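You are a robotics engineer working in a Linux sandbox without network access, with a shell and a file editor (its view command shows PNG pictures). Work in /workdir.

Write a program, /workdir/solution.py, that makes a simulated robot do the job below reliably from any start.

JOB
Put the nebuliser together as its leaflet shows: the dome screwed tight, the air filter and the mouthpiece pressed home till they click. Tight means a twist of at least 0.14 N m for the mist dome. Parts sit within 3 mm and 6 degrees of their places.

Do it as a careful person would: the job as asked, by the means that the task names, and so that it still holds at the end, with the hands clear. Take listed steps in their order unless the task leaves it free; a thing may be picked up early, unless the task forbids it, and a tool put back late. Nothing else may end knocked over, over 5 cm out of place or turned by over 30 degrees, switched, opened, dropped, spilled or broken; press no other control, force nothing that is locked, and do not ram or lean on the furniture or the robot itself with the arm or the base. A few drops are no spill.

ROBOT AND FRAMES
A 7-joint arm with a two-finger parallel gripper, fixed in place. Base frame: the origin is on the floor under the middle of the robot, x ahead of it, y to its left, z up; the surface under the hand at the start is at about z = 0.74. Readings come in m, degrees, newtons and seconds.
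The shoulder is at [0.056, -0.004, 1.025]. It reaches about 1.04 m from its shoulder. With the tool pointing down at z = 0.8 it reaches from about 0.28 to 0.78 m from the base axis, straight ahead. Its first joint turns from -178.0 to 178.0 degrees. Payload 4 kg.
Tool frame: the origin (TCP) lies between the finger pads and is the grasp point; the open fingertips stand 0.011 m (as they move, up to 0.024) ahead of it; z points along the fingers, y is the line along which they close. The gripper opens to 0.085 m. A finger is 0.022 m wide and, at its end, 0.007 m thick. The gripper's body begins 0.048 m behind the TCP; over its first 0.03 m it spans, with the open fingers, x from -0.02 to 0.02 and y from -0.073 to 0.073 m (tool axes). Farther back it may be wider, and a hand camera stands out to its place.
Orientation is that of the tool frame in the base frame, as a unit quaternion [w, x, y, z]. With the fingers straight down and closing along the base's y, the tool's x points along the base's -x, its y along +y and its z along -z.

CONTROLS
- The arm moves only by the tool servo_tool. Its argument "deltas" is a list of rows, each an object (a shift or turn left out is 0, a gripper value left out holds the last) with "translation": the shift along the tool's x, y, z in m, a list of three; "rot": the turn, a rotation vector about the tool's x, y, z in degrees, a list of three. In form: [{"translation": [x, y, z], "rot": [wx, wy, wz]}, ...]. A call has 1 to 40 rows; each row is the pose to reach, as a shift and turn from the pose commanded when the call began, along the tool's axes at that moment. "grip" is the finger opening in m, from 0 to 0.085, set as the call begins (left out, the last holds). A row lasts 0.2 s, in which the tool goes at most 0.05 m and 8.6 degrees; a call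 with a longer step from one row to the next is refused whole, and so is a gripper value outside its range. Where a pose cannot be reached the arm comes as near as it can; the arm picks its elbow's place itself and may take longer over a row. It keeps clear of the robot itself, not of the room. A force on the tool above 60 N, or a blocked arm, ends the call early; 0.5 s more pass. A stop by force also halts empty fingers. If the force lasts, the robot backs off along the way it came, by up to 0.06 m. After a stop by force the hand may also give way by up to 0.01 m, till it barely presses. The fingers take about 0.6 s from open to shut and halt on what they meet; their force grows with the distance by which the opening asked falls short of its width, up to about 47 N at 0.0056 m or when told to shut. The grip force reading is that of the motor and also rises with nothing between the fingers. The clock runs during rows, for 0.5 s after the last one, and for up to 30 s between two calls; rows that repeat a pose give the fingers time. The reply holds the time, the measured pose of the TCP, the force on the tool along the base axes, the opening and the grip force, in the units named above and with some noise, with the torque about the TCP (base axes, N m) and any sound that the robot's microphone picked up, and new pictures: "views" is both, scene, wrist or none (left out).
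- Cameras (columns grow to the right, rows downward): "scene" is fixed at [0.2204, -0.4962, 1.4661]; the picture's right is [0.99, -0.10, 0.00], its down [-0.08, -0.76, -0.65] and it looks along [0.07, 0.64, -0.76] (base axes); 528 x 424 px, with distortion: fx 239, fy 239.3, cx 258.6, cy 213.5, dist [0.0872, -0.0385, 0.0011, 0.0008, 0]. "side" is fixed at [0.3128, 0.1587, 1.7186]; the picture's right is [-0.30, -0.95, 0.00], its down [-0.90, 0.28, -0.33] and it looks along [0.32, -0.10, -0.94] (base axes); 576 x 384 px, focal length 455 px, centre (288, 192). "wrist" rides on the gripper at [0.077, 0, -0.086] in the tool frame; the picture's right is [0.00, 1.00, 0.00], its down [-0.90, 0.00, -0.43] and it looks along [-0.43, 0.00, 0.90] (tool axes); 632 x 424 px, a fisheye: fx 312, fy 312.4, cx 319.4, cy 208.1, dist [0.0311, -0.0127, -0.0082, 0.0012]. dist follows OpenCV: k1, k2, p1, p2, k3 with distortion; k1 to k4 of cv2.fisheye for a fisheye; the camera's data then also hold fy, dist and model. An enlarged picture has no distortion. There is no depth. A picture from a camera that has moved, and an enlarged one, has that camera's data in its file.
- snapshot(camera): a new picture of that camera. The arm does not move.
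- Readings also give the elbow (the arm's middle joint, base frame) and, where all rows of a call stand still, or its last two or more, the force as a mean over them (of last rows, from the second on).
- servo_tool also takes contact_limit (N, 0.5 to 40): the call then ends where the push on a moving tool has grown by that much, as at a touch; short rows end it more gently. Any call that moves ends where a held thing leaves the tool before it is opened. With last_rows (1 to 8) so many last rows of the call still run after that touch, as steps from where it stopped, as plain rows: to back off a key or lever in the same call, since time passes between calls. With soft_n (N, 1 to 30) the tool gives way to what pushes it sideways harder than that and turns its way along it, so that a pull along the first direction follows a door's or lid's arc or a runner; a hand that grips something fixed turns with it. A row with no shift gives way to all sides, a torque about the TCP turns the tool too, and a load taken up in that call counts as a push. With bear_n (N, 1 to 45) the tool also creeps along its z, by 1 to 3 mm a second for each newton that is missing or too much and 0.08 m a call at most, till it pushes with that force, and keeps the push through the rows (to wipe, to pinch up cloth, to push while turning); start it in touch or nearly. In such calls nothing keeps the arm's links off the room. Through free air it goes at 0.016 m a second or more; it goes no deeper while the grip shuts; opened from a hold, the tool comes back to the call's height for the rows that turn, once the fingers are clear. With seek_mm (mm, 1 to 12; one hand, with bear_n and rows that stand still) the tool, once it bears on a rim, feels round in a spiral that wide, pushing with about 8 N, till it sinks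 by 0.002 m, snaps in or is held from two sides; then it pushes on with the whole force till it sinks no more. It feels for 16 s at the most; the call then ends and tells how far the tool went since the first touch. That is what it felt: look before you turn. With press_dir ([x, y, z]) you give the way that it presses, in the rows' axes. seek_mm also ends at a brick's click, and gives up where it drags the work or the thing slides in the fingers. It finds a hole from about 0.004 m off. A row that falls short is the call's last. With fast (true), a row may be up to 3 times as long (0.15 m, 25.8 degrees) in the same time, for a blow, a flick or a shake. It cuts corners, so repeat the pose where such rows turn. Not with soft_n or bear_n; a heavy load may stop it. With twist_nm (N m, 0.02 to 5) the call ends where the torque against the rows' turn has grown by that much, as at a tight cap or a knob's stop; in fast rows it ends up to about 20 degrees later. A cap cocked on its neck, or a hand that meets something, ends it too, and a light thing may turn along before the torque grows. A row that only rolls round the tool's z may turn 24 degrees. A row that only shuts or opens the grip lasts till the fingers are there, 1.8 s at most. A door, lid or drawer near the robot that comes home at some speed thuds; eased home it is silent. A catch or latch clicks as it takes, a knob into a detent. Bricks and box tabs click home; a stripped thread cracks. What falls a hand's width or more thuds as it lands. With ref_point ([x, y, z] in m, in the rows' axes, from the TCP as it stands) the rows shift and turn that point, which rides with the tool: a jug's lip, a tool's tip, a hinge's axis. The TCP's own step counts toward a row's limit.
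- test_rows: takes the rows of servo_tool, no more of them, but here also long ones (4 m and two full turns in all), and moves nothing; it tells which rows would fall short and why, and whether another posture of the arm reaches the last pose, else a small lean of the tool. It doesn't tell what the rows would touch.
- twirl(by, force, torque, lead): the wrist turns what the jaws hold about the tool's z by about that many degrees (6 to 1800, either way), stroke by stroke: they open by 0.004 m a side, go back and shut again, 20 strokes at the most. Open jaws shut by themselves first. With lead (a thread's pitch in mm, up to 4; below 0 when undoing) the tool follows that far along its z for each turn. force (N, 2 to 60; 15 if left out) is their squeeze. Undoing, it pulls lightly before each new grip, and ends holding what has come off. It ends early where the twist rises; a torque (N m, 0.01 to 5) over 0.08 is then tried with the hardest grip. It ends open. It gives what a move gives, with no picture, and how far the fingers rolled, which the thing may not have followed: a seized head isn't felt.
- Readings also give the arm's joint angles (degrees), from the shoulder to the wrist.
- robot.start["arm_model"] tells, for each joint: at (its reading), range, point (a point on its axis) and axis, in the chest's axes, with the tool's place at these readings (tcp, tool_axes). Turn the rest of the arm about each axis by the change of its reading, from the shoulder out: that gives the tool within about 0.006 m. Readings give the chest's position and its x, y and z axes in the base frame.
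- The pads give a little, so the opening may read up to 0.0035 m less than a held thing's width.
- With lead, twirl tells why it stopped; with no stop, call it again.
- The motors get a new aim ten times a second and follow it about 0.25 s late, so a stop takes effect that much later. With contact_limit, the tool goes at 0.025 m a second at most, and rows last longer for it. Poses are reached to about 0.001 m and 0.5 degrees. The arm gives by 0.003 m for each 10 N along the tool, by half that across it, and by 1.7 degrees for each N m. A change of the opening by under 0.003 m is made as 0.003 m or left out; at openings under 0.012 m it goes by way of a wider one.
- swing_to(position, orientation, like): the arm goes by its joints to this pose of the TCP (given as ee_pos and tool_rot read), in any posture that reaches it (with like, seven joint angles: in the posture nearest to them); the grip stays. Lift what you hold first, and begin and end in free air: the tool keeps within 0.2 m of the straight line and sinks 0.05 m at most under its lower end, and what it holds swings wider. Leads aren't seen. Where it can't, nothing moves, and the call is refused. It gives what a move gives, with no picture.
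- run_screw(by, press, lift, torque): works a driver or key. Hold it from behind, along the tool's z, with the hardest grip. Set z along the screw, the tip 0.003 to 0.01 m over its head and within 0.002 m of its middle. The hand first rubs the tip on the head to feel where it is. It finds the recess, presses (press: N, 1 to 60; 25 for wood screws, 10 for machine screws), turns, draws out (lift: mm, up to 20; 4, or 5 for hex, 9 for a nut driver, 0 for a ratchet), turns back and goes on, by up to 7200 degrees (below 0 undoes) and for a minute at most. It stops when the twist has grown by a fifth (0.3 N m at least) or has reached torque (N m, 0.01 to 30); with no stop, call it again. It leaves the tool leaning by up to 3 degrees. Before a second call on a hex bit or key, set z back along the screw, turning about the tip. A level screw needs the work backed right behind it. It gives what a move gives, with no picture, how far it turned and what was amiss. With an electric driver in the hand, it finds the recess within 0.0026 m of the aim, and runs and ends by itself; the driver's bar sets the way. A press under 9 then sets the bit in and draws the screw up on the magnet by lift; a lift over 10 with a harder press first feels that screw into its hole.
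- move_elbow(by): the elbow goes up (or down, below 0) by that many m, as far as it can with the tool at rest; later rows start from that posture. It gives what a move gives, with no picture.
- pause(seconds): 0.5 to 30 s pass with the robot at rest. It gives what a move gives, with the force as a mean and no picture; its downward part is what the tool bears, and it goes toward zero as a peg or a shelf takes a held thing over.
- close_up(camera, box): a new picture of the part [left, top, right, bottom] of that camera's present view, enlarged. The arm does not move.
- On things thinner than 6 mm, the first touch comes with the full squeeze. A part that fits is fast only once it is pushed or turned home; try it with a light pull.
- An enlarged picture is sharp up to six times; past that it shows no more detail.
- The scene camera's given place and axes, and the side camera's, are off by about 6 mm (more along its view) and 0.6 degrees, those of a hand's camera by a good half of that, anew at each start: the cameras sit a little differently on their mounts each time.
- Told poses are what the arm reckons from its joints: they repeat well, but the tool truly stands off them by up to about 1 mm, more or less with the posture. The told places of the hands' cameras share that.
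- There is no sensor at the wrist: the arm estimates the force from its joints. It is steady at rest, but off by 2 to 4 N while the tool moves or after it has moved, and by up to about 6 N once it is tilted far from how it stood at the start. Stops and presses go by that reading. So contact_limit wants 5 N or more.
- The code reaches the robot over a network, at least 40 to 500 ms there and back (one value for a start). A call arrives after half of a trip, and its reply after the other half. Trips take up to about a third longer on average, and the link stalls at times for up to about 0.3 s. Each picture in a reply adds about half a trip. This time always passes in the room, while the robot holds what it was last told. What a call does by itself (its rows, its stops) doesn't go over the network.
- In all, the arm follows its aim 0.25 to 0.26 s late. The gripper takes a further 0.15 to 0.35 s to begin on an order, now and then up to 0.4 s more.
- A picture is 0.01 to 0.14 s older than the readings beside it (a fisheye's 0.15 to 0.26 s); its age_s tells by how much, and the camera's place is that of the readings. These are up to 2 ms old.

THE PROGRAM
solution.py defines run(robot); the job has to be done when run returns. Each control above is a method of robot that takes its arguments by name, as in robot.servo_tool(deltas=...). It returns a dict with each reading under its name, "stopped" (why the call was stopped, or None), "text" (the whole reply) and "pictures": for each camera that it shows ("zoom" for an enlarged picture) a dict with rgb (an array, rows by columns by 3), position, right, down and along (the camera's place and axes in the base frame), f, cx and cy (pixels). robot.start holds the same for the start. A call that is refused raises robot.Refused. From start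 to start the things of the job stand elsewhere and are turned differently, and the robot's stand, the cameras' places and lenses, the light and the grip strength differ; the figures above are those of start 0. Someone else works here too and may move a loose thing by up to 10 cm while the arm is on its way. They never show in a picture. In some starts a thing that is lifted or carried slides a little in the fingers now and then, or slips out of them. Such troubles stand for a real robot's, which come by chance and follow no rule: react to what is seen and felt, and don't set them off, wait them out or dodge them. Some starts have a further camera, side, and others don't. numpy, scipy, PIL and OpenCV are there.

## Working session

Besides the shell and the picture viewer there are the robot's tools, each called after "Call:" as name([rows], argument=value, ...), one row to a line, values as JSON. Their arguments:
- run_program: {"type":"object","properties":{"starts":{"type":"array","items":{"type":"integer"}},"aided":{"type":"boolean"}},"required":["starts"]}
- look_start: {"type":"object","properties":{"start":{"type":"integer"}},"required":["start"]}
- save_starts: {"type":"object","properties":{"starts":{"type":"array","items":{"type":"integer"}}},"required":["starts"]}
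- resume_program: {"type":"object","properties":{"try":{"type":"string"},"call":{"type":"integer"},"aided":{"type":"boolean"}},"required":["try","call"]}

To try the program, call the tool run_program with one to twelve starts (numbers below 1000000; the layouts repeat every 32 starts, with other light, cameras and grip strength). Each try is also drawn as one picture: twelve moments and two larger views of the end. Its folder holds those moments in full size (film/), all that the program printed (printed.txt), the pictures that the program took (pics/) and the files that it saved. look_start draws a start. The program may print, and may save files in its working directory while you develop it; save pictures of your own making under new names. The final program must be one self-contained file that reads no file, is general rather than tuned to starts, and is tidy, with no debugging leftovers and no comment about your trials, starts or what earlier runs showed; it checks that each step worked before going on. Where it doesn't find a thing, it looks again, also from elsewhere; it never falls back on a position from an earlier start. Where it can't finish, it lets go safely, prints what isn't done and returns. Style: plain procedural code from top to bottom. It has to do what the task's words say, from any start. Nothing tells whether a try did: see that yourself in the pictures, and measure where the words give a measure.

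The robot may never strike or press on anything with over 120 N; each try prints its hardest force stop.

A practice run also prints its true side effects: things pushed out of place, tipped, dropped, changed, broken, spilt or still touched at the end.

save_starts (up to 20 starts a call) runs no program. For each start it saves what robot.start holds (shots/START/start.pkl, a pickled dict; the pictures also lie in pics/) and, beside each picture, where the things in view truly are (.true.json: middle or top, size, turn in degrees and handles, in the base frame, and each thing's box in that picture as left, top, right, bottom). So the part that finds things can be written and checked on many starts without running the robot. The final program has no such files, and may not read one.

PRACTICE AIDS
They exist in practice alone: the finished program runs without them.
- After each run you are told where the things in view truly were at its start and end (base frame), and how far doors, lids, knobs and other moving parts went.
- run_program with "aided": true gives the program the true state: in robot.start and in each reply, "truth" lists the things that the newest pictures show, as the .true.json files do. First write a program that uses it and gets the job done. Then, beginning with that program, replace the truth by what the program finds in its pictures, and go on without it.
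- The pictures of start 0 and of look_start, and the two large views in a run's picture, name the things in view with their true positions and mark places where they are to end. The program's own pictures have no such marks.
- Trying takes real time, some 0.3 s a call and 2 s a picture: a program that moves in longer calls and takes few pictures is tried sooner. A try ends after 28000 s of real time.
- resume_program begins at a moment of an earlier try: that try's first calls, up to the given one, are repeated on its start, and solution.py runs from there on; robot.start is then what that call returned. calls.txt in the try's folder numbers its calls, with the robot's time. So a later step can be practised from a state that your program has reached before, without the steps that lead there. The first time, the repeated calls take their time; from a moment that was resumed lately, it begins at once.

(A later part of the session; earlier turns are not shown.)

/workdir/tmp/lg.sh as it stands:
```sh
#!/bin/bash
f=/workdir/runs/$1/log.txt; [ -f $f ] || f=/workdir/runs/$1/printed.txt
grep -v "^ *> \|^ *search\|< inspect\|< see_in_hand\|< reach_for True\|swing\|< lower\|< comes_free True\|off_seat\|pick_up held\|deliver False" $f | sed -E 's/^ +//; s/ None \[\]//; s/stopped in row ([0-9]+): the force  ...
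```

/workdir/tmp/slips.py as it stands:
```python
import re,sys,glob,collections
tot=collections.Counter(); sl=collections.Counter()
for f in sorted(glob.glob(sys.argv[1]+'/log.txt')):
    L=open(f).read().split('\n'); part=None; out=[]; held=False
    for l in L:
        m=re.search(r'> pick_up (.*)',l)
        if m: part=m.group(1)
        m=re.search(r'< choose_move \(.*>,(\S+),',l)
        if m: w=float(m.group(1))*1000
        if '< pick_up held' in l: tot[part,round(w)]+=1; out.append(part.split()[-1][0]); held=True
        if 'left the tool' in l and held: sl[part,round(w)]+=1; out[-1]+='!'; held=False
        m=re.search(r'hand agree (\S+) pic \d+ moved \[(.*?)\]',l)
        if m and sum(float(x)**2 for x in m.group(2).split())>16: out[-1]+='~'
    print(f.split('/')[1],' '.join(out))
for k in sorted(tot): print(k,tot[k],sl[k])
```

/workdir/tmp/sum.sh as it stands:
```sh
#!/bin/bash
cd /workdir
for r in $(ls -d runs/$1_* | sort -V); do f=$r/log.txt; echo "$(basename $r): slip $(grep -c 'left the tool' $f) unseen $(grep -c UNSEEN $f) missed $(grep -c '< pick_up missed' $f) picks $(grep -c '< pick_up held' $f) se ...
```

Call:
run_program(starts=[58,59,60,61,62,63,64,65,66,67,68,69])

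```text
start 58: the program ran to its end; ended at 1029 s after 485 calls; force stops 0; side effects: none; picture: runs/039_start58/film.png
truly, at the start (base frame, m): nebuliser middle [0.529, 0.026, 0.781], turned 150.0 degrees; medicine cup middle [0.559, 0.264, 0.76], turned 37.0 degrees; mist baffle middle [0.434, 0.219, 0.754], turned 88.0 degrees; air filter middle [0.524, 0.175, 0.754], turned 72.0 degrees; mist dome middle [0.654, -0.229, 0.769], turned 167.0 degrees; mouthpiece middle [0.638, -0.115, 0.752], turned 13.0 degrees; blue lead middle [0.597, 0.374, 0.743]
truly, at the end (base frame, m): nebuliser middle [0.529, 0.025, 0.781], turned 150.0 degrees; medicine cup middle [0.562, 0.001, 0.816], turned 7.0 degrees; mist baffle middle [0.562, 0.0, 0.843], turned 57.0 degrees; air filter middle [0.466, 0.032, 0.81], turned 42.0 degrees; mist dome middle [0.561, 0.001, 0.852], turned 103.0 degrees; mouthpiece middle [0.565, 0.007, 0.907], turned 149.0 degrees; drying peg middle [0.465, -0.23, 0.752], turned -90.0 degrees
The nebuliser is assembled.

start 59: the program ran to its end; ended at 938 s after 447 calls; force stops 0; side effects: none; picture: runs/039_start59/film.png
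truly, at the start (base frame, m): nebuliser middle [0.563, -0.064, 0.781], turned -100.0 degrees; medicine cup middle [0.678, 0.158, 0.76], turned 60.0 degrees; mist baffle middle [0.602, 0.209, 0.754], turned 6.0 degrees; air filter middle [0.644, 0.083, 0.754], turned 82.0 degrees; mist dome middle [0.641, -0.35, 0.769], turned -121.0 degrees; mouthpiece middle [0.686, -0.061, 0.752], turned -137.0 degrees
truly, at the end (base frame, m): nebuliser middle [0.563, -0.064, 0.781], turned -100.0 degrees; medicine cup middle [0.575, -0.025, 0.816], turned 64.0 degrees; mist baffle middle [0.575, -0.025, 0.843], turned 12.0 degrees; air filter middle [0.579, -0.126, 0.81], turned 87.0 degrees; mist dome middle [0.575, -0.025, 0.852], turned 95.0 degrees; mouthpiece middle [0.568, -0.024, 0.907], turned -100.0 degrees; drying peg middle [0.515, -0.28, 0.752], turned -90.0 degrees
The nebuliser is assembled.

start 60: the program ran to its end; ended at 1655 s after 969 calls; force stops 0; side effects: none; picture: runs/039_start60/film.png
truly, at the start (base frame, m): nebuliser middle [0.682, 0.065, 0.781], turned -108.0 degrees; medicine cup middle [0.526, -0.031, 0.76], turned -111.0 degrees; mist baffle middle [0.627, 0.241, 0.754], turned -149.0 degrees; air filter middle [0.6, 0.388, 0.754], turned -151.0 degrees; mist dome middle [0.623, -0.129, 0.769], turned -50.0 degrees; mouthpiece middle [0.588, -0.259, 0.757], turned 1.0 degrees; blue lead middle [0.697, 0.374, 0.743]; nebuliser leaflet middle [0.926, -0.023, 0.873], turned -86.0 degrees
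truly, at the end (base frame, m): nebuliser middle [0.68, 0.066, 0.781], turned -110.0 degrees; medicine cup middle [0.7, 0.102, 0.816], turned -130.0 degrees; mist baffle middle [0.7, 0.103, 0.843], turned -140.0 degrees; air filter middle [0.685, 0.003, 0.81], turned 173.0 degrees; mist dome middle [0.699, 0.102, 0.852], turned -93.0 degrees; mouthpiece middle [0.693, 0.105, 0.907], turned -110.0 degrees
The nebuliser is assembled.

start 61: the program ran to its end; ended at 1028 s after 472 calls; force stops 0; side effects: none; picture: runs/039_start61/film.png
truly, at the start (base frame, m): nebuliser middle [0.67, -0.035, 0.781], turned -87.0 degrees; medicine cup middle [0.748, 0.163, 0.76], turned 62.0 degrees; mist baffle middle [0.648, 0.144, 0.754], turned -14.0 degrees; air filter middle [0.585, 0.243, 0.754], turned -160.0 degrees; mist dome middle [0.633, -0.224, 0.769], turned -104.0 degrees; mouthpiece middle [0.555, -0.069, 0.752], turned -53.0 degrees; yellow lead middle [0.592, 0.367, 0.743]
truly, at the end (base frame, m): nebuliser middle [0.732, 0.003, 0.781], turned -92.0 degrees; medicine cup middle [0.739, 0.042, 0.816], turned 75.0 degrees; mist baffle middle [0.738, 0.043, 0.843], turned -15.0 degrees; air filter middle [0.756, -0.056, 0.81], turned -176.0 degrees; mist dome middle [0.738, 0.043, 0.852], turned 74.0 degrees; mouthpiece middle [0.731, 0.043, 0.906], turned -92.0 degrees
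The nebuliser is assembled.

start 62: the program ran to its end; ended at 1068 s after 522 calls; force stops 0; side effects: none; picture: runs/039_start62/film.png
truly, at the start (base frame, m): nebuliser middle [0.545, -0.158, 0.781], turned -62.0 degrees; medicine cup middle [0.431, 0.032, 0.76], turned -21.0 degrees; mist baffle middle [0.652, 0.185, 0.754], turned -98.0 degrees; air filter middle [0.498, 0.069, 0.754], turned -52.0 degrees; mist dome middle [0.619, -0.352, 0.769], turned 106.0 degrees; mouthpiece middle [0.422, -0.275, 0.752], turned -70.0 degrees; yellow lead middle [0.492, 0.367, 0.743]; blue lead middle [0.597, 0.274, 0.743]; yellow plug middle [0.598, 0.341, 0.746], turned -90.0 degrees; yellow plug middle [0.598, 0.393, 0.746], turned -90.0 degrees; blue plug middle [0.703, 0.249, 0.746], turned -90.0 degrees; blue plug middle [0.703, 0.301, 0.746], turned -90.0 degrees
truly, at the end (base frame, m): nebuliser middle [0.545, -0.158, 0.781], turned -63.0 degrees; medicine cup middle [0.532, -0.12, 0.816], turned -68.0 degrees; mist baffle middle [0.532, -0.12, 0.843], turned -61.0 degrees; air filter middle [0.594, -0.198, 0.81], turned -100.0 degrees; mist dome middle [0.531, -0.12, 0.852], turned 31.0 degrees; mouthpiece middle [0.525, -0.123, 0.907], turned -63.0 degrees
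The nebuliser is assembled.

start 63: the program ran to its end; ended at 1648 s after 803 calls; force stops 0; side effects: none; picture: runs/039_start63/film.png
truly, at the start (base frame, m): nebuliser middle [0.553, -0.091, 0.781], turned 13.0 degrees; medicine cup middle [0.549, 0.122, 0.76], turned 22.0 degrees; mist baffle middle [0.687, 0.162, 0.754], turned 163.0 degrees; air filter middle [0.615, 0.181, 0.754], turned 149.0 degrees; mist dome middle [0.713, -0.066, 0.769], turned 83.0 degrees; mouthpiece middle [0.679, -0.186, 0.752], turned -175.0 degrees; drying peg middle [0.515, -0.28, 0.752], turned -90.0 degrees
truly, at the end (base frame, m): nebuliser middle [0.552, -0.091, 0.781], turned 12.0 degrees; medicine cup middle [0.512, -0.095, 0.816], turned 31.0 degrees; mist baffle middle [0.513, -0.095, 0.843], turned 176.0 degrees; air filter middle [0.603, -0.053, 0.81], turned 100.0 degrees; mist dome middle [0.512, -0.095, 0.852], turned 115.0 degrees; mouthpiece middle [0.514, -0.101, 0.907], turned 12.0 degrees; drying peg middle [0.515, -0.28, 0.752], turned -90.0 degrees
The nebuliser is assembled.

start 64: the program ran to its end; ended at 1105 s after 552 calls; force stops 0; side effects: none; picture: runs/039_start64/film.png
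truly, at the start (base frame, m): nebuliser middle [0.716, -0.053, 0.781], turned 94.0 degrees; medicine cup middle [0.678, 0.336, 0.76], turned 165.0 degrees; mist baffle middle [0.766, 0.23, 0.754], turned -80.0 degrees; air filter middle [0.6, 0.28, 0.754], turned -18.0 degrees; mist dome middle [0.542, 0.062, 0.769], turned 134.0 degrees; mouthpiece middle [0.623, -0.236, 0.752], turned 157.0 degrees; yellow lead middle [0.592, 0.517, 0.743]; blue lead middle [0.697, 0.424, 0.743]; yellow plug middle [0.698, 0.491, 0.746], turned -90.0 degrees
truly, at the end (base frame, m): nebuliser middle [0.717, -0.053, 0.781], turned 93.0 degrees; medicine cup middle [0.714, -0.093, 0.816], turned 151.0 degrees; mist baffle middle [0.714, -0.093, 0.843], turned -38.0 degrees; air filter middle [0.688, 0.004, 0.81], turned -15.0 degrees; mist dome middle [0.713, -0.093, 0.852], turned 115.0 degrees; mouthpiece middle [0.721, -0.093, 0.907], turned 93.0 degrees; drying peg middle [0.565, -0.18, 0.752], turned -90.0 degrees
The nebuliser is assembled.

start 65: the program ran to its end; ended at 949 s after 516 calls; force stops 0; side effects: none; picture: runs/039_start65/film.png
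truly, at the start (base frame, m): nebuliser middle [0.645, -0.11, 0.781], turned -90.0 degrees; medicine cup middle [0.727, 0.157, 0.76], turned -65.0 degrees; mist baffle middle [0.564, 0.33, 0.754], turned -63.0 degrees; air filter middle [0.531, -0.048, 0.754], turned -124.0 degrees; mist dome middle [0.698, -0.276, 0.769], turned 121.0 degrees; mouthpiece middle [0.731, -0.135, 0.752], turned 146.0 degrees; drying peg middle [0.565, -0.28, 0.752], turned -90.0 degrees
truly, at the end (base frame, m): nebuliser middle [0.645, -0.11, 0.781], turned -92.0 degrees; medicine cup middle [0.651, -0.07, 0.816], turned -110.0 degrees; mist baffle middle [0.652, -0.071, 0.843], turned -109.0 degrees; air filter middle [0.669, -0.168, 0.81], turned -154.0 degrees; mist dome middle [0.651, -0.07, 0.852], turned 78.0 degrees; mouthpiece middle [0.644, -0.07, 0.907], turned -92.0 degrees
The nebuliser is assembled.

start 66: the program ran to its end; ended at 891 s after 460 calls; force stops 0; side effects: none; picture: runs/039_start66/film.png
truly, at the start (base frame, m): nebuliser middle [0.535, -0.097, 0.781], turned -87.0 degrees; medicine cup middle [0.651, 0.1, 0.76], turned -170.0 degrees; mist baffle middle [0.508, 0.222, 0.754], turned 4.0 degrees; air filter middle [0.658, 0.011, 0.754], turned -152.0 degrees; mist dome middle [0.639, -0.296, 0.769], turned 48.0 degrees; mouthpiece middle [0.464, -0.361, 0.752], turned -157.0 degrees; drying peg middle [0.485, -0.271, 0.752], turned -124.0 degrees
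truly, at the end (base frame, m): nebuliser middle [0.535, -0.097, 0.781], turned -88.0 degrees; medicine cup middle [0.539, -0.057, 0.816], turned 148.0 degrees; mist baffle middle [0.539, -0.057, 0.843], turned -39.0 degrees; air filter middle [0.563, -0.154, 0.81], turned -163.0 degrees; mist dome middle [0.539, -0.057, 0.852], turned 77.0 degrees; mouthpiece middle [0.532, -0.057, 0.907], turned -88.0 degrees; drying peg middle [0.485, -0.271, 0.752], turned -124.0 degrees
The nebuliser is assembled.

start 67: the program ran to its end; ended at 1027 s after 503 calls; force stops 0; side effects: none; picture: runs/039_start67/film.png
truly, at the start (base frame, m): nebuliser middle [0.637, -0.067, 0.781], turned -44.0 degrees; medicine cup middle [0.626, 0.224, 0.76], turned -74.0 degrees; mist baffle middle [0.716, 0.127, 0.754], turned -30.0 degrees; air filter middle [0.639, 0.106, 0.754], turned -18.0 degrees; mist dome middle [0.682, -0.338, 0.769], turned -53.0 degrees; mouthpiece middle [0.687, -0.3, 0.752], turned -114.0 degrees; drying peg middle [0.565, -0.28, 0.752], turned -90.0 degrees
truly, at the end (base frame, m): nebuliser middle [0.637, -0.066, 0.781], turned -45.0 degrees; medicine cup middle [0.613, -0.035, 0.816], turned -104.0 degrees; mist baffle middle [0.613, -0.034, 0.843], turned -61.0 degrees; air filter middle [0.696, -0.09, 0.81], turned -33.0 degrees; mist dome middle [0.612, -0.034, 0.852], turned 132.0 degrees; mouthpiece middle [0.607, -0.039, 0.907], turned -45.0 degrees
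The nebuliser is assembled.

start 68: the program ran to its end; ended at 955 s after 491 calls; force stops 0; side effects: none; picture: runs/039_start68/film.png
truly, at the start (base frame, m): nebuliser middle [0.586, -0.004, 0.781], turned 92.0 degrees; medicine cup middle [0.711, 0.134, 0.76], turned 126.0 degrees; mist baffle middle [0.593, 0.312, 0.754], turned -66.0 degrees; air filter middle [0.74, 0.014, 0.754], turned 105.0 degrees; mist dome middle [0.718, -0.216, 0.769], turned -12.0 degrees; mouthpiece middle [0.498, 0.103, 0.752], turned -112.0 degrees; drying peg middle [0.515, -0.18, 0.752], turned -90.0 degrees
truly, at the end (base frame, m): nebuliser middle [0.586, -0.004, 0.781], turned 91.0 degrees; medicine cup middle [0.582, -0.045, 0.816], turned 82.0 degrees; mist baffle middle [0.581, -0.045, 0.843], turned -110.0 degrees; air filter middle [0.559, 0.053, 0.81], turned 120.0 degrees; mist dome middle [0.581, -0.044, 0.852], turned 97.0 degrees; mouthpiece middle [0.588, -0.044, 0.907], turned 91.0 degrees; drying peg middle [0.515, -0.18, 0.752], turned -90.0 degrees
The nebuliser is assembled.

start 69: the program ran to its end; ended at 1123 s after 564 calls; force stops 0; side effects: none; picture: runs/039_start69/film.png
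truly, at the start (base frame, m): nebuliser middle [0.536, -0.036, 0.781], turned 161.0 degrees; medicine cup middle [0.565, 0.135, 0.76], turned 30.0 degrees; mist baffle middle [0.564, 0.295, 0.754], turned -1.0 degrees; air filter middle [0.649, 0.274, 0.754], turned 150.0 degrees; mist dome middle [0.645, -0.287, 0.769], turned -24.0 degrees; mouthpiece middle [0.66, -0.228, 0.752], turned -99.0 degrees; nebuliser leaflet middle [0.792, 0.007, 0.873], turned -90.0 degrees; blue lead middle [0.597, 0.374, 0.743]; blue plug middle [0.703, 0.349, 0.746], turned -90.0 degrees
truly, at the end (base frame, m): nebuliser middle [0.536, -0.036, 0.781], turned 160.0 degrees; medicine cup middle [0.573, -0.054, 0.816], turned 10.0 degrees; mist baffle middle [0.572, -0.054, 0.843], turned -29.0 degrees; air filter middle [0.473, -0.041, 0.81], turned 145.0 degrees; mist dome middle [0.572, -0.054, 0.852], turned -78.0 degrees; mouthpiece middle [0.575, -0.048, 0.907], turned 161.0 degrees; drying peg middle [0.465, -0.23, 0.752], turned -90.0 degrees; nebuliser leaflet middle [0.792, 0.007, 0.873], turned -90.0 degrees
The nebuliser is assembled.
```

```bash
cd /workdir; bash tmp/sum.sh 039; python tmp/slips.py 'runs/039*'
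```

```text
039_start58: slip 0 unseen 0 missed 0 picks 9 seek 0 nopress 0 noplan 0 noend 1 screw 1 OOR 0 limit 0 tw 0.38, 0.41
039_start59: slip 0 unseen 0 missed 0 picks 8 seek 0 nopress 0 noplan 0 noend 0 screw 1 OOR 0 limit 0 tw 0.57, 0.64
039_start60: slip 3 unseen 0 missed 0 picks 20 seek 1 nopress 0 noplan 1 noend 0 screw 1 OOR 6 limit 0 tw 0.62, 0.85
039_start61: slip 0 unseen 1 missed 0 picks 7 seek 0 nopress 0 noplan 0 noend 0 screw 1 OOR 0 limit 0 tw 0.63, 0.57
039_start62: slip 0 unseen 0 missed 1 picks 9 seek 0 nopress 0 noplan 0 noend 0 screw 1 OOR 0 limit 0 tw 0.84, 0.87
039_start63: slip 5 unseen 3 missed 0 picks 17 seek 0 nopress 0 noplan 0 noend 0 screw 1 OOR 0 limit 0 tw 0.75, 0.78
039_start64: slip 2 unseen 2 missed 1 picks 9 seek 0 nopress 0 noplan 0 noend 0 screw 1 OOR 0 limit 0 tw 0.5, 0.54
039_start65: slip 0 unseen 0 missed 1 picks 9 seek 0 nopress 0 noplan 0 noend 0 screw 1 OOR 0 limit 0 tw 0.58, 0.68
039_start66: slip 0 unseen 1 missed 1 picks 7 seek 0 nopress 0 noplan 0 noend 0 screw 1 OOR 0 limit 0 tw 0.66, 0.92
039_start67: slip 0 unseen 1 missed 0 picks 9 seek 0 nopress 0 noplan 0 noend 0 screw 1 OOR 0 limit 0 tw 0.67, 0.58
039_start68: slip 0 unseen 0 missed 0 picks 9 seek 0 nopress 0 noplan 0 noend 0 screw 1 OOR 0 limit 0 tw 0.34, 0.54
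039_start69: slip 1 unseen 1 missed 1 picks 10 seek 0 nopress 0 noplan 0 noend 0 screw 1 OOR 0 limit 0 tw 0.59, 0.71
039_start58 f c b d d m m m m
039_start59 f c b d d m m m
039_start60 f c b d d m m m m m m m m m m! m! m m m m
039_start61 f c b d d m m
039_start62 f c b b d d~ m m m
039_start63 f c b d d m m! m m! m m! m m! m! m m m
039_start64 f c b! b d d m! m m
039_start65 f c~ b d d d m m m
039_start66 f c b d d m m
039_start67 f c c b d d m m m
039_start68 f c~ b d d d m m m
039_start69 f c~ b! b~ d d d~ m m m
('air filter', 27) 12 0
('medicine cup', 42) 13 0
('mist baffle', 13) 14 2
('mist baffle', 44) 1 0
('mist dome', 59) 27 0
('mouthpiece', 25) 13 2
('mouthpiece', 26) 42 6
('mouthpiece', 69) 1 0
```

```bash
cd /workdir && bash tmp/lg.sh 039_start60 | cut -c1-140 | head -230
```

```text
< get_ready None
< search_askew (0.8075,<[ 597.3 -285.9  772. ] z[-0.39,0.69,-0.61] x[0.85,0.01,-0.53]>)
seen mouthpiece 0.81 pic 2 <[ 597.3 -285.9  772. ] z[-0.39,0.69,-0.61] x[0.85,0.01,-0.53]>
< find_all None
seen nebuliser 0.92 pic 4 <[681.9  64.3 739.8] z[0,0,1.0] x[-0.32,-0.95,0]>
seen air filter 0.88 pic 6 <[600.5 386.9 740. ] z[0,0,1.0] x[1.0,0,0]>
< plan_ahead None
< choose_move (<[-1.5 -0.9 40.1] z[0.08,0.04,-1.0] x[0.86,0.5,0.09]>,0.0272,0.0080)
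reach_for agree 0.93 pic 7 <[599.8 387.2 740. ] z[0,0,1.0] x[1.0,0,0]>
< choose_end (<[688.1   1.  795.8] z[0,0,1.0] x[0.83,-0.55,0]>,0.0080,True)
hand agree 0.85 pic 8 moved [-0.3  0.   0.2] [-0.  -0.8 -0. ]
! 71 [0.6857,0.0016,0.8486] F [1.2,0.2,-2.2] w 0.0269 TOUCH14
! 72 [0.6853,0.0017,0.8377] F [-0.2,2.8,1.2] w 0.0269 TOUCH10
! 75 pause [0.6854,0.0015,0.8376] F [-1.6,3.6,1.0] w 0.0269
! 82 [0.6852,0.0017,0.8359] F [-5.1,3.8,25.9] w 0.0269 None ['heard: snap']
< press None
< set_in True
< deliver None
seen air filter 0.91 pic 10 <[688.6   2.  796.9] z[-0.03,-0.05,1.0] x[0.83,-0.55,0]>
< fit_part True
seen medicine cup 0.97 pic 12 <[525.8 -31.6 739.8] z[0,0,1.0] x[1.0,0,0]>
< plan_ahead None
< choose_move (<[ 0.   0.  52.2] z[0,0,-1.0] x[1.0,0,0]>,0.0420,0.0080)
reach_for agree 0.96 pic 13 <[525.1 -31.4 740. ] z[0,0,1.0] x[1.0,0,0]>
< choose_end (<[699.1 100.7 796. ] z[0,0,1.0] x[0.95,-0.32,0]>,0.0080,True)
hand agree 0.75 pic 14 moved [-1.  -0.2  1.9] [-0.1 -0.   0. ]
! 120 [0.6993,0.1001,0.8487] F [1.0,0.2,0.5] w 0.0394 TOUCH10
< set_in True
< deliver None
seen medicine cup 0.96 pic 16 <[699.8  99.8 796.6] z[0,-0.01,1.0] x[0.95,-0.32,0]>
< fit_part True
seen mist baffle 0.93 pic 18 <[627.8 240.2 739.8] z[0,0,1.0] x[1.0,0,0]>
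< plan_ahead None
< choose_move (<[-3.2  0.  36.4] z[0.17,0,-0.98] x[0.98,0,0.17]>,0.0128,0.0080)
reach_for agree 0.97 pic 19 <[627.3 240.3 740.1] z[0,0,1.0] x[1.0,0,0]>
< choose_end (<[699.2 100.6 829. ] z[0,0,1.0] x[0.98,0.2,0]>,0.0080,True)
hand agree 0.83 pic 20 moved [ 0.3 -0.   0.3] [-0.1 -0.5 -0. ]
! 157 [0.6955,0.1012,0.8652] F [1.2,-1.2,-1.1] w 0.0129 TOUCH7
< set_in True
< deliver None
seen mist baffle 0.93 pic 22 <[699.6 101.5 829.6] z[-0.01,0,1.0] x[-0.31,-0.95,0]>
< fit_part True
seen mist dome 0.71 pic 24 <[596.8 -98.5 769.5] z[0.65,-0.76,0.01] x[-0.01,0.01,1.0]>
< plan_ahead None
< choose_move (<[ 1.8 -0.  34.7] z[-0.94,0,-0.34] x[-0.34,0,0.94]>,0.0586,0.0080)
reach_for agree 0.83 pic 25 <[596.8 -98.2 769.6] z[0.64,-0.77,0] x[0,0,1.0]>
< choose_end (<[ 720. -120.  740.] z[0,0,1.0] x[-0.5,-0.87,0]>,0.0080,False)
hand agree 0.61 pic 26 moved [-0.3 -0.1 -0.8] [-0.1  0.2 -0.3]
! 211 [0.7195,-0.1219,0.7749] F [4.0,0.6,0] w 0.0577 TOUCH6
< deliver None
seen mist dome 0.92 pic 28 <[ 720.3 -120.9  740.2] z[0,0,1.0] x[1.0,0,0]>
< plan_ahead None
< choose_move (<[-0.4  0.1 39.4] z[0.17,-0.04,-0.98] x[0.95,-0.25,0.17]>,0.0586,0.0080)
reach_for agree 0.79 pic 29 <[ 719.8 -120.9  740.2] z[0,0,1.0] x[1.0,0,0]>
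< choose_end (<[699.2 100.5 811. ] z[0,0,1.0] x[0.89,0.45,0]>,0.0080,True)
hand agree 0.74 pic 30 moved [-0.7 -0.1 -0.5] [-0.4 -1.2 -0.1]
! 245 [0.6987,0.1006,0.8601] F [0.2,1.1,-1.1] w 0.0573 TOUCH7
! 246 [0.6994,0.1007,0.8601] F [0.9,1.0,-1.5] w 0.0573 TOUCH5
! 247 [0.6981,0.101,0.8556] F [-0.8,-0.3,0] w 0.0573 stopped in row 3: it sank and bears again,or is held from two sides;  []
< feel_for_opening None
< set_in True
< deliver None
! 254 move_elbow [0.5948,0.1582,0.9513] F [1.1,-0.4,-2.5] w 0.0753
seen mist dome 0.79 pic 32 <[699.9 100.7 817.5] z[-0.01,0,1.0] x[-0.32,-0.95,0]>
reach_for agree 0.60 pic 33 <[699.1 101.  817.2] z[0,0,1.0] x[-0.32,-0.95,0]>
! 269 twirl [0.6993,0.1019,0.855] F [0.7,-0.6,-3.1] w 0.0714 the twist at the wrist rose to the torque asked for []
seen nebuliser 0.98 pic 35 <[680.9  65.3 739.6] z[0,0,1.0] x[-0.35,-0.94,0]>
< screw_dome True
twists [-0.02,-0.05,-0.05,-0.02,0.19,0.13,0.18,0.19,0.23,0.26,0.62,0.85]
seen mist dome 0.79 pic 37 <[699.6 101.1 811. ] z[0,0,1.0] x[1.0,0,0]>
< fit_part True
seen mouthpiece 0.81 pic 39 <[ 597.4 -285.7  772.1] z[-0.38,0.69,-0.61] x[0.85,0.01,-0.52]>
< plan_ahead None
< choose_move (<[-16.6  -4.4   3.8] z[0.91,0.24,0.34] x[-0.33,-0.09,0.94]>,0.0258,0.0080)
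! 333 move_elbow [0.5849,-0.2121,0.865] F [-1.7,-0.8,-1.6] w 0.0417
reach_for agree 0.88 pic 40 <[ 596.7 -285.   772.7] z[-0.38,0.7,-0.61] x[0.85,0.01,-0.53]>
< choose_end (<[ 726.9 -121.6  758.3] z[-0.26,-0.96,-0.1] x[0.03,0.1,-0.99]>,0.0080,False)
hand agree 0.82 pic 41 moved [-0.8  0.4  0.2] [0.2 0.1 0.1]
! 350 [0.7216,-0.1265,0.7738] F [1.2,1.3,-0.5] w 0.025 TOUCH7
< deliver None
seen mouthpiece 0.87 pic 43 <[ 727.7 -122.3  754.3] z[-0.26,-0.96,-0.06] x[-0.05,0.08,-1.0]>
< plan_ahead None
< choose_move (<[-17.5 -23.8  56.3] z[0.77,0.47,-0.44] x[0.64,-0.56,0.52]>,0.0246,0.0080)
reach_for agree 0.89 pic 44 <[ 726.6 -122.2  755.3] z[-0.26,-0.96,-0.09] x[-0.06,0.11,-0.99]>
< choose_end (<[ 598.9 -120.   740. ] z[0,0,1.0] x[0,-1.0,0]>,0.0080,False)
hand agree 0.75 pic 45 moved [-0.7 -0.   2. ] [ 0.   0.2 -0. ]
! 382 [0.5737,-0.1016,0.7978] F [3.2,-1.1,0] w 0.0226 TOUCH4
< deliver None
! 391 [0.5316,-0.1092,0.9066] F [1.4,-1.4,-2.9] w 0.041 None ['OOR: row 11 (row 11: joint 5,7 at its end; short by 0.003 m and 8.0 degrees)'
! 392 [0.5316,-0.1093,0.9069] F [1.2,-1.3,-2.6] w 0.041 None ['OOR: row 1 (row 1: joint 5,7 at its end; short by 0.002 m and 4.0 degrees)']
! test joint 5,7 at its end 
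seen mouthpiece 0.85 pic 47 <[ 599.7 -121.2  740. ] z[0,0,1.0] x[-0.02,-1.0,0]>
< plan_ahead None
! test joint 5,7 at its end 
< choose_move (<[  0.  -12.   54.2] z[0,-0.14,-0.99] x[0,0.99,-0.14]>,0.0246,0.0080)
reach_for agree 0.90 pic 48 <[ 599.4 -121.1  740.1] z[0,0,1.0] x[-0.01,-1.0,0]>
! test joint 5,7 at its end 
< choose_end (<[ 638.9 -120.   740. ] z[0,0,1.0] x[0,-1.0,0]>,0.0080,False)
hand agree 0.87 pic 49 moved [-0.4 -0.  -0.3] [-0.1  0.4  0.4]
! 426 [0.6278,-0.1205,0.7945] F [-0.5,-0.6,-0.3] w 0.0226 TOUCH4
< deliver None
! test joint 5,7 at its end 
seen mouthpiece 0.85 pic 51 <[ 639.5 -120.9  740.1] z[0,0,1.0] x[0.01,-1.0,0]>
< plan_ahead None
! test joint 5,7 at its end 
< choose_move (<[  0.  -15.1  55.6] z[0,0.21,-0.98] x[0,0.98,0.21]>,0.0246,0.0080)
reach_for agree 0.96 pic 52 <[ 638.9 -120.6  740.1] z[0,0,1.0] x[0.01,-1.0,0]>
! test joint 5,7 at its end 
< choose_end (<[ 718.9 -140.   740. ] z[0,0,1.0] x[0,-1.0,0]>,0.0080,False)
hand agree 0.81 pic 53 moved [ 0.5  0.1 -0.6] [-0.4 -0.2 -0.3]
! 470 [0.7037,-0.14,0.796] F [2.2,-2.0,-0.6] w 0.0226 TOUCH4
< deliver None
! test joint 5,7 at its end 
seen mouthpiece 0.88 pic 55 <[ 720.1 -140.7  740.2] z[0,0,1.0] x[0,-1.0,0]>
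< plan_ahead None
! test joint 5,7 at its end 
< choose_move (<[  0.  -15.9  55.4] z[0,0.29,-0.96] x[0,0.96,0.29]>,0.0246,0.0080)
reach_for agree 0.91 pic 56 <[ 719.4 -140.2  740.1] z[0,0,1.0] x[0,-1.0,0]>
! test joint 5,7 at its end 
< choose_end (<[ 718.9 -140.   740. ] z[0,0,1.0] x[0,-1.0,0]>,0.0080,False)
hand agree 0.77 pic 57 moved [ 0.3  0.1 -0.4] [-0.2  0.2 -0.2]
! 511 [0.7029,-0.14,0.796] F [1.5,-0.1,0.7] w 0.0226 TOUCH4
< deliver None
! test joint 5,7 at its end 
! 519 [0.6555,-0.1589,0.9117] F [0.8,-0.7,-0.6] w 0.041 None ['OOR: row 1 (row 1: joint 5,7 at its end; short by 0.004 m and 1.0 degrees)']
! test joint 5,7 at its end 
seen mouthpiece 0.88 pic 59 <[ 719.3 -140.4  740.3] z[0,0,1.0] x[0.01,-1.0,0]>
< plan_ahead None
! test joint 5,7 at its end 
< choose_move (<[  0.  -15.9  55.4] z[0,0.29,-0.96] x[0,0.96,0.29]>,0.0246,0.0080)
reach_for agree 0.94 pic 60 <[ 718.8 -140.4  740.1] z[0,0,1.0] x[0,-1.0,0]>
! test joint 5,7 at its end 
< choose_end (<[ 718.9 -140.   740. ] z[0,0,1.0] x[0,-1.0,0]>,0.0080,False)
hand agree 0.77 pic 61 moved [ 0.1  0.  -0.6] [-0.   0.  -0.3]
! 553 [0.7031,-0.1399,0.7959] F [1.1,-0.1,1.0] w 0.0226 TOUCH5
< deliver None
! test joint 5,7 at its end 
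seen mouthpiece 0.85 pic 63 <[ 719.  -140.5  740.2] z[0,0,1.0] x[0,-1.0,0]>
< plan_ahead None
! test joint 5,7 at its end 
< choose_move (<[  0.  -15.9  55.4] z[0,0.29,-0.96] x[0,0.96,0.29]>,0.0246,0.0080)
reach_for agree 0.93 pic 64 <[ 718.7 -140.1  740.1] z[0,0,1.0] x[0,-1.0,0]>
! test joint 5,7 at its end 
< choose_end (<[ 718.9 -140.   740. ] z[0,0,1.0] x[0,-1.0,0]>,0.0080,False)
hand agree 0.76 pic 65 moved [ 0.4  0.1 -0.8] [-0.1  0.  -0.1]
! 594 [0.7028,-0.1402,0.7955] F [0.8,-0.1,-0.4] w 0.0226 TOUCH4
< deliver None
! test joint 5,7 at its end 
! 602 [0.6557,-0.1591,0.912] F [0.5,-1.0,-2.3] w 0.041 None ['OOR: row 1 (row 1: joint 5,7 at its end; short by 0.005 m and 2.0 degrees)']
! test joint 5,7 at its end 
seen mouthpiece 0.87 pic 67 <[ 719.6 -140.7  740.1] z[0,0,1.0] x[0,-1.0,0]>
< plan_ahead None
! test joint 5,7 at its end 
< choose_move (<[  0.  -15.9  55.4] z[0,0.29,-0.96] x[0,0.96,0.29]>,0.0246,0.0080)
reach_for agree 0.92 pic 68 <[ 719.  -140.4  740.1] z[0,0,1.0] x[0,-1.0,0]>
! test joint 5,7 at its end 
< choose_end (<[ 718.9 -140.   740. ] z[0,0,1.0] x[0,-1.0,0]>,0.0080,False)
hand agree 0.77 pic 69 moved [ 0.1  0.1 -0.4] [-0.2 -0.1 -0.3]
! 636 [0.7039,-0.14,0.7959] F [1.1,-1.6,-1.2] w 0.0226 TOUCH4
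< deliver None
! test joint 5,7 at its end 
! 644 [0.6565,-0.1589,0.9123] F [1.0,0.1,-1.5] w 0.041 None ['OOR: row 1 (row 1: joint 5,7 at its end; short by 0.004 m and 2.0 degrees)']
! test joint 5,7 at its end 
seen mouthpiece 0.85 pic 71 <[ 720.4 -140.6  740.1] z[0,0,1.0] x[0,-1.0,0]>
< plan_ahead None
! test joint 5,7 at its end 
< choose_move (<[  0.  -15.9  55.4] z[0,0.29,-0.96] x[0,0.96,0.29]>,0.0246,0.0080)
reach_for agree 0.91 pic 72 <[ 719.9 -140.3  740.1] z[0,0,1.0] x[0,-1.0,0]>
! test joint 5,7 at its end 
< choose_end (<[ 718.9 -140.   740. ] z[0,0,1.0] x[0,-1.0,0]>,0.0080,False)
hand agree 0.76 pic 73 moved [ 0.4  0.1 -0.8] [-0.2  0.  -0.1]
! 678 [0.7033,-0.1394,0.7951] F [-0.4,-1.1,0.5] w 0.0226 TOUCH4
< deliver None
! test joint 5,7 at its end 
seen mouthpiece 0.87 pic 75 <[ 719.4 -141.2  740.1] z[0,0,1.0] x[0,-1.0,0]>
< plan_ahead None
! test joint 5,7 at its end 
< choose_move (<[  0.  -15.9  55.4] z[0,0.29,-0.96] x[0,0.96,0.29]>,0.0246,0.0080)
reach_for agree 0.92 pic 76 <[ 718.8 -141.   740.1] z[0,0,1.0] x[-0.01,-1.0,0]>
! test joint 5,7 at its end 
< choose_end (<[ 718.9 -140.   740. ] z[0,0,1.0] x[0,-1.0,0]>,0.0080,False)
! 715 [0.7038,-0.1399,0.8302] F [1.2,-2.3,-0.6] w 0.016 stopped in row 4: the held thing left the tool; the commanded pose is  []
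< deliver None
! test joint 5,7 at its end 
! 722 [0.6563,-0.1586,0.9112] F [0,-1.6,-2.2] w 0.0331 None ['OOR: row 1 (row 1: joint 5,7 at its end; short by 0.004 m and 1.0 degrees)']
! test joint 5,7 at its end 
seen mouthpiece 0.84 pic 78 <[ 686.6 -174.6  754.8] z[0.9,0.43,-0.08] x[-0.02,-0.14,-0.99]>
< plan_ahead None
! test joint 5,7 at its end 
< choose_move None
< make_room False
< find_all None
! 767 move_elbow [0.6119,-0.2171,0.8474] F [3.1,-2.0,-0.6] w 0.0331
seen mouthpiece 0.79 pic 80 <[ 686.4 -174.5  754.6] z[0.9,0.44,-0.09] x[-0.05,-0.11,-0.99]>
< plan_ahead None
< choose_move (<[-15.8   0.    4.3] z[0.94,0,0.34] x[-0.34,0,0.94]>,0.0258,0.0080)
reach_for agree 0.92 pic 81 <[ 686.7 -174.3  755.6] z[0.9,0.43,-0.09] x[-0.04,-0.11,-0.99]>
< choose_end (<[596.9 -91.6 758.3] z[-0.26,-0.96,-0.1] x[0.03,0.1,-0.99]>,0.0080,False)
! 783 [0.6529,-0.1402,0.812] F [1.9,-1.4,-0.6] w 0.0179 stopped in row 12: the held thing left the tool; the commanded pose is []
< deliver None
< search_askew (0.5482,<[ 733.4 -124.8  752.7] z[-0.8,0.61,-0.02] x[-0.02,0.01,1.0]>)
seen mouthpiece 0.53 pic 83 <[ 733.6 -124.9  758.2] z[-0.78,0.61,-0.11] x[-0.08,0.08,0.99]>
< plan_ahead None
< choose_move (<[ 17.4 -22.2  54.8] z[-0.87,0.37,-0.34] x[-0.5,-0.63,0.59]>,0.0246,0.0040)
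reach_for agree 0.60 pic 84 <[ 733.3 -123.7  757.1] z[-0.79,0.6,-0.09] x[-0.06,0.08,1.0]>
! 807 [0.675,-0.1072,0.7867] F [2.4,-2.8,0] w 0.016 stopped in row 11: the held thing left the tool; the commanded pose is []
< deliver None
seen mouthpiece 0.83 pic 86 <[708.5 -69.4 754.4] z[-0.43,-0.9,-0.07] x[-0.05,0.1,-0.99]>
< plan_ahead None
< choose_move (<[-17.6   0.   22.6] z[0.91,0,-0.42] x[0.42,0,0.91]>,0.0258,0.0080)
reach_for agree 0.93 pic 87 <[708.3 -69.  755.4] z[-0.43,-0.9,-0.09] x[-0.04,0.11,-0.99]>
! test joint 6,7 at its end 
< choose_end (<[602.3 -95.5 740. ] z[0,0,1.0] x[0.5,0.87,0]>,0.0080,False)
! 838 move_elbow [0.5926,-0.1105,0.7971] F [2.0,0.7,-1.6] w 0.0257
hand agree 0.89 pic 88 moved [0.1 0.1 0.4] [-0.   0.2  0.1]
! 842 [0.5934,-0.1113,0.7628] F [1.8,-1.9,2.1] w 0.0257 TOUCH4
< deliver None
seen mouthpiece 0.88 pic 90 <[601.4 -95.2 739.8] z[0,0,1.0] x[0.5,0.86,0]>
< plan_ahead None
< choose_move (<[-0.  -3.6 31. ] z[0,0.26,-0.97] x[0,-0.97,-0.26]>,0.0258,0.0080)
reach_for agree 0.93 pic 91 <[600.7 -94.5 740.1] z[0,0,1.0] x[0.5,0.86,0]>
! test joint 4,6 at its end 
< choose_end (<[ 614.5 -107.7  740. ] z[0,0,1.0] x[-0.87,-0.5,0]>,0.0080,False)
hand agree 0.86 pic 92 moved [ 0.8 -0.1 -1.6] [-0.3  0.2 -0.2]
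! 876 [0.6134,-0.106,0.7704] F [-0.1,-1.0,-0.6] w 0.0257 TOUCH4
< deliver None
seen mouthpiece 0.86 pic 94 <[ 614.3 -108.2  740. ] z[0,0,1.0] x[-0.87,-0.49,0]>
< plan_ahead None
< choose_move (<[ 0.   0.  28.3] z[0,0,-1.0] x[0,1.0,0]>,0.0258,0.0080)
reach_for agree 0.93 pic 95 <[ 614.  -107.6  740.1] z[0,0,1.0] x[-0.87,-0.49,0]>
```

```bash
cd /workdir && grep -E "^ *! [0-9]+ " runs/039_start60/log.txt | sed -E 's/^ +//; s/F \[[^]]*\]//' | cut -c1-130 | awk '$2>320 && $2<900' | head -60
```

```text
! 333 move_elbow [0.5849, -0.2121, 0.865]  w 0.0417 q [6, 43, 33, 87, -8, 47, -64] None []
! 336 servo_tool [0.5584, -0.2831, 0.8181]  w 0.0417 q [-30, 43, 20, 107, -82, 40, -112] None []
! 339 servo_tool [0.5819, -0.2788, 0.7823]  w 0.0417 q [-28, 48, 18, 104, -87, 37, -109] None []
! 342 servo_tool [0.5826, -0.2789, 0.7978]  w 0.025 q [-28, 46, 19, 104, -84, 37, -113] None []
! 349 servo_tool [0.7215, -0.1264, 0.776]  w 0.025 q [13, 61, 35, 69, -19, 45, -93] None []
! 350 servo_tool [0.7216, -0.1265, 0.7738]  w 0.025 q [13, 61, 35, 69, -19, 45, -94] stopped in row 7: the force on the tool chang
! 371 servo_tool [0.6896, -0.1721, 0.7704]  w 0.0417 q [-35, 58, -5, 84, -60, 40, -73] None []
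! 374 servo_tool [0.69, -0.1718, 0.7856]  w 0.0226 q [-34, 56, -4, 84, -59, 41, -75] None []
! 381 servo_tool [0.5739, -0.1018, 0.798]  w 0.0226 q [25, 58, 7, 116, -83, -57, -49] None []
! 382 servo_tool [0.5737, -0.1016, 0.7978]  w 0.0226 q [25, 58, 7, 116, -83, -57, -49] stopped in row 4: the force on the tool cha
! 391 servo_tool [0.5316, -0.1092, 0.9066]  w 0.041 q [-16, 23, -5, 108, -174, -33, -176] None ['out of reach, approached as far a
! 392 servo_tool [0.5316, -0.1093, 0.9069]  w 0.041 q [-16, 23, -5, 108, -174, -33, -176] None ['out of reach, approached as far a
! 411 servo_tool [0.5945, -0.1207, 0.8462]  w 0.041 q [-17, 49, -10, 70, -170, -70, -175] None []
! 414 servo_tool [0.5879, -0.1216, 0.7945]  w 0.041 q [-17, 52, -10, 74, -169, -62, -176] None []
! 417 servo_tool [0.5876, -0.1213, 0.8105]  w 0.0226 q [-17, 51, -10, 74, -170, -64, -175] None []
! 425 servo_tool [0.6279, -0.12, 0.7948]  w 0.0226 q [-16, 57, -10, 63, -169, -69, -175] None []
! 426 servo_tool [0.6278, -0.1205, 0.7945]  w 0.0226 q [-16, 58, -10, 62, -169, -70, -174] stopped in row 4: the force on the tool
! 453 servo_tool [0.6136, -0.1214, 0.8453]  w 0.041 q [-24, 40, -17, 91, -167, -39, -176] None []
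! 456 servo_tool [0.6233, -0.1205, 0.7957]  w 0.041 q [-23, 46, -14, 91, -167, -33, -176] None []
! 459 servo_tool [0.6237, -0.1205, 0.8114]  w 0.0226 q [-23, 44, -15, 90, -167, -35, -176] None []
! 469 servo_tool [0.7034, -0.1401, 0.7965]  w 0.0226 q [-21, 54, -15, 71, -168, -44, -175] None []
! 470 servo_tool [0.7037, -0.14, 0.796]  w 0.0226 q [-21, 54, -15, 71, -168, -44, -175] stopped in row 4: the force on the tool ch
! 496 servo_tool [0.6897, -0.1406, 0.8436]  w 0.041 q [-25, 47, -18, 79, -166, -40, -176] None []
! 499 servo_tool [0.7034, -0.1403, 0.7956]  w 0.041 q [-23, 52, -16, 78, -165, -35, -176] None []
! 502 servo_tool [0.7031, -0.1403, 0.8114]  w 0.0226 q [-23, 51, -16, 77, -167, -37, -175] None []
! 510 servo_tool [0.7029, -0.1396, 0.7958]  w 0.0226 q [-23, 52, -15, 78, -167, -35, -175] None []
! 511 servo_tool [0.7029, -0.14, 0.796]  w 0.0226 q [-22, 52, -15, 77, -167, -36, -175] stopped in row 4: the force on the tool ch
! 519 servo_tool [0.6555, -0.1589, 0.9117]  w 0.041 q [-33, 44, -22, 72, -176, -57, -174] None ['out of reach, approached as far a
! 538 servo_tool [0.6882, -0.1403, 0.844]  w 0.041 q [-24, 47, -18, 80, -165, -39, -176] None []
! 541 servo_tool [0.7029, -0.14, 0.7957]  w 0.041 q [-22, 52, -16, 78, -166, -35, -176] None []
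! 544 servo_tool [0.7028, -0.1403, 0.8113]  w 0.0226 q [-23, 51, -16, 78, -166, -37, -176] None []
! 552 servo_tool [0.7033, -0.1395, 0.7959]  w 0.0226 q [-22, 52, -15, 78, -166, -35, -176] None []
! 553 servo_tool [0.7031, -0.1399, 0.7959]  w 0.0226 q [-23, 52, -16, 78, -166, -36, -176] stopped in row 5: the force on the tool
! 579 servo_tool [0.6882, -0.1399, 0.844]  w 0.041 q [-24, 47, -18, 79, -166, -40, -176] None []
! 582 servo_tool [0.7027, -0.1399, 0.7955]  w 0.041 q [-23, 52, -16, 78, -165, -35, -176] None []
! 585 servo_tool [0.7023, -0.1395, 0.8107]  w 0.0226 q [-22, 51, -15, 78, -168, -37, -175] None []
! 593 servo_tool [0.7034, -0.1397, 0.7956]  w 0.0226 q [-22, 52, -15, 78, -167, -36, -175] None []
! 594 servo_tool [0.7028, -0.1402, 0.7955]  w 0.0226 q [-22, 52, -15, 78, -167, -34, -175] stopped in row 4: the force on the tool
! 602 servo_tool [0.6557, -0.1591, 0.912]  w 0.041 q [-32, 44, -22, 71, -176, -57, -174] None ['out of reach, approached as far as
! 621 servo_tool [0.6881, -0.141, 0.8446]  w 0.041 q [-24, 47, -17, 80, -167, -39, -175] None []
! 624 servo_tool [0.7033, -0.1401, 0.7948]  w 0.041 q [-22, 52, -15, 78, -166, -35, -176] None []
! 627 servo_tool [0.7037, -0.1406, 0.811]  w 0.0226 q [-23, 51, -16, 77, -166, -37, -176] None []
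! 635 servo_tool [0.7026, -0.1402, 0.7957]  w 0.0226 q [-23, 52, -16, 78, -166, -35, -176] None []
! 636 servo_tool [0.7039, -0.14, 0.7959]  w 0.0226 q [-23, 52, -16, 78, -166, -35, -176] stopped in row 4: the force on the tool c
! 644 servo_tool [0.6565, -0.1589, 0.9123]  w 0.041 q [-33, 44, -22, 72, -176, -57, -174] None ['out of reach, approached as far a
! 663 servo_tool [0.6899, -0.1399, 0.8432]  w 0.041 q [-23, 47, -16, 79, -167, -39, -176] None []
! 666 servo_tool [0.7038, -0.1399, 0.7951]  w 0.041 q [-23, 52, -16, 77, -166, -36, -176] None []
! 669 servo_tool [0.7035, -0.14, 0.8117]  w 0.0226 q [-23, 51, -16, 77, -166, -37, -175] None []
! 677 servo_tool [0.703, -0.1397, 0.7952]  w 0.0226 q [-23, 52, -16, 78, -166, -35, -175] None []
! 678 servo_tool [0.7033, -0.1394, 0.7951]  w 0.0226 q [-23, 52, -16, 78, -166, -35, -176] stopped in row 4: the force on the tool
! 704 servo_tool [0.6893, -0.1415, 0.8448]  w 0.041 q [-25, 47, -18, 79, -167, -39, -175] None []
! 707 servo_tool [0.7029, -0.1406, 0.7952]  w 0.041 q [-22, 52, -15, 78, -166, -35, -176] None []
! 710 servo_tool [0.7026, -0.1406, 0.8109]  w 0.0226 q [-22, 51, -16, 77, -166, -37, -176] None []
! 715 servo_tool [0.7038, -0.1399, 0.8302]  w 0.016 q [-23, 50, -17, 77, -167, -39, -175] stopped in row 4: the held thing left th
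! 722 servo_tool [0.6563, -0.1586, 0.9112]  w 0.0331 q [-32, 44, -22, 72, -176, -57, -175] None ['out of reach, approached as far 
! 742 swing_to [0.43, 0.0001, 1.08]  w 0.0331 q [-3, -6, -2, 109, 0, 57, 0] None []
! 767 move_elbow [0.6119, -0.2171, 0.8474]  w 0.0331 q [-58, 50, -26, 96, -47, 33, 69] None []
! 774 servo_tool [0.6797, -0.1724, 0.8125]  w 0.0421 q [-18, 49, 2, 78, -13, 40, 55] None []
! 777 servo_tool [0.691, -0.17, 0.77]  w 0.0421 q [-18, 54, 1, 77, -13, 36, 55] None []
! 780 servo_tool [0.6909, -0.1702, 0.7863]  w 0.0257 q [-18, 52, 1, 76, -13, 38, 55] None []
```

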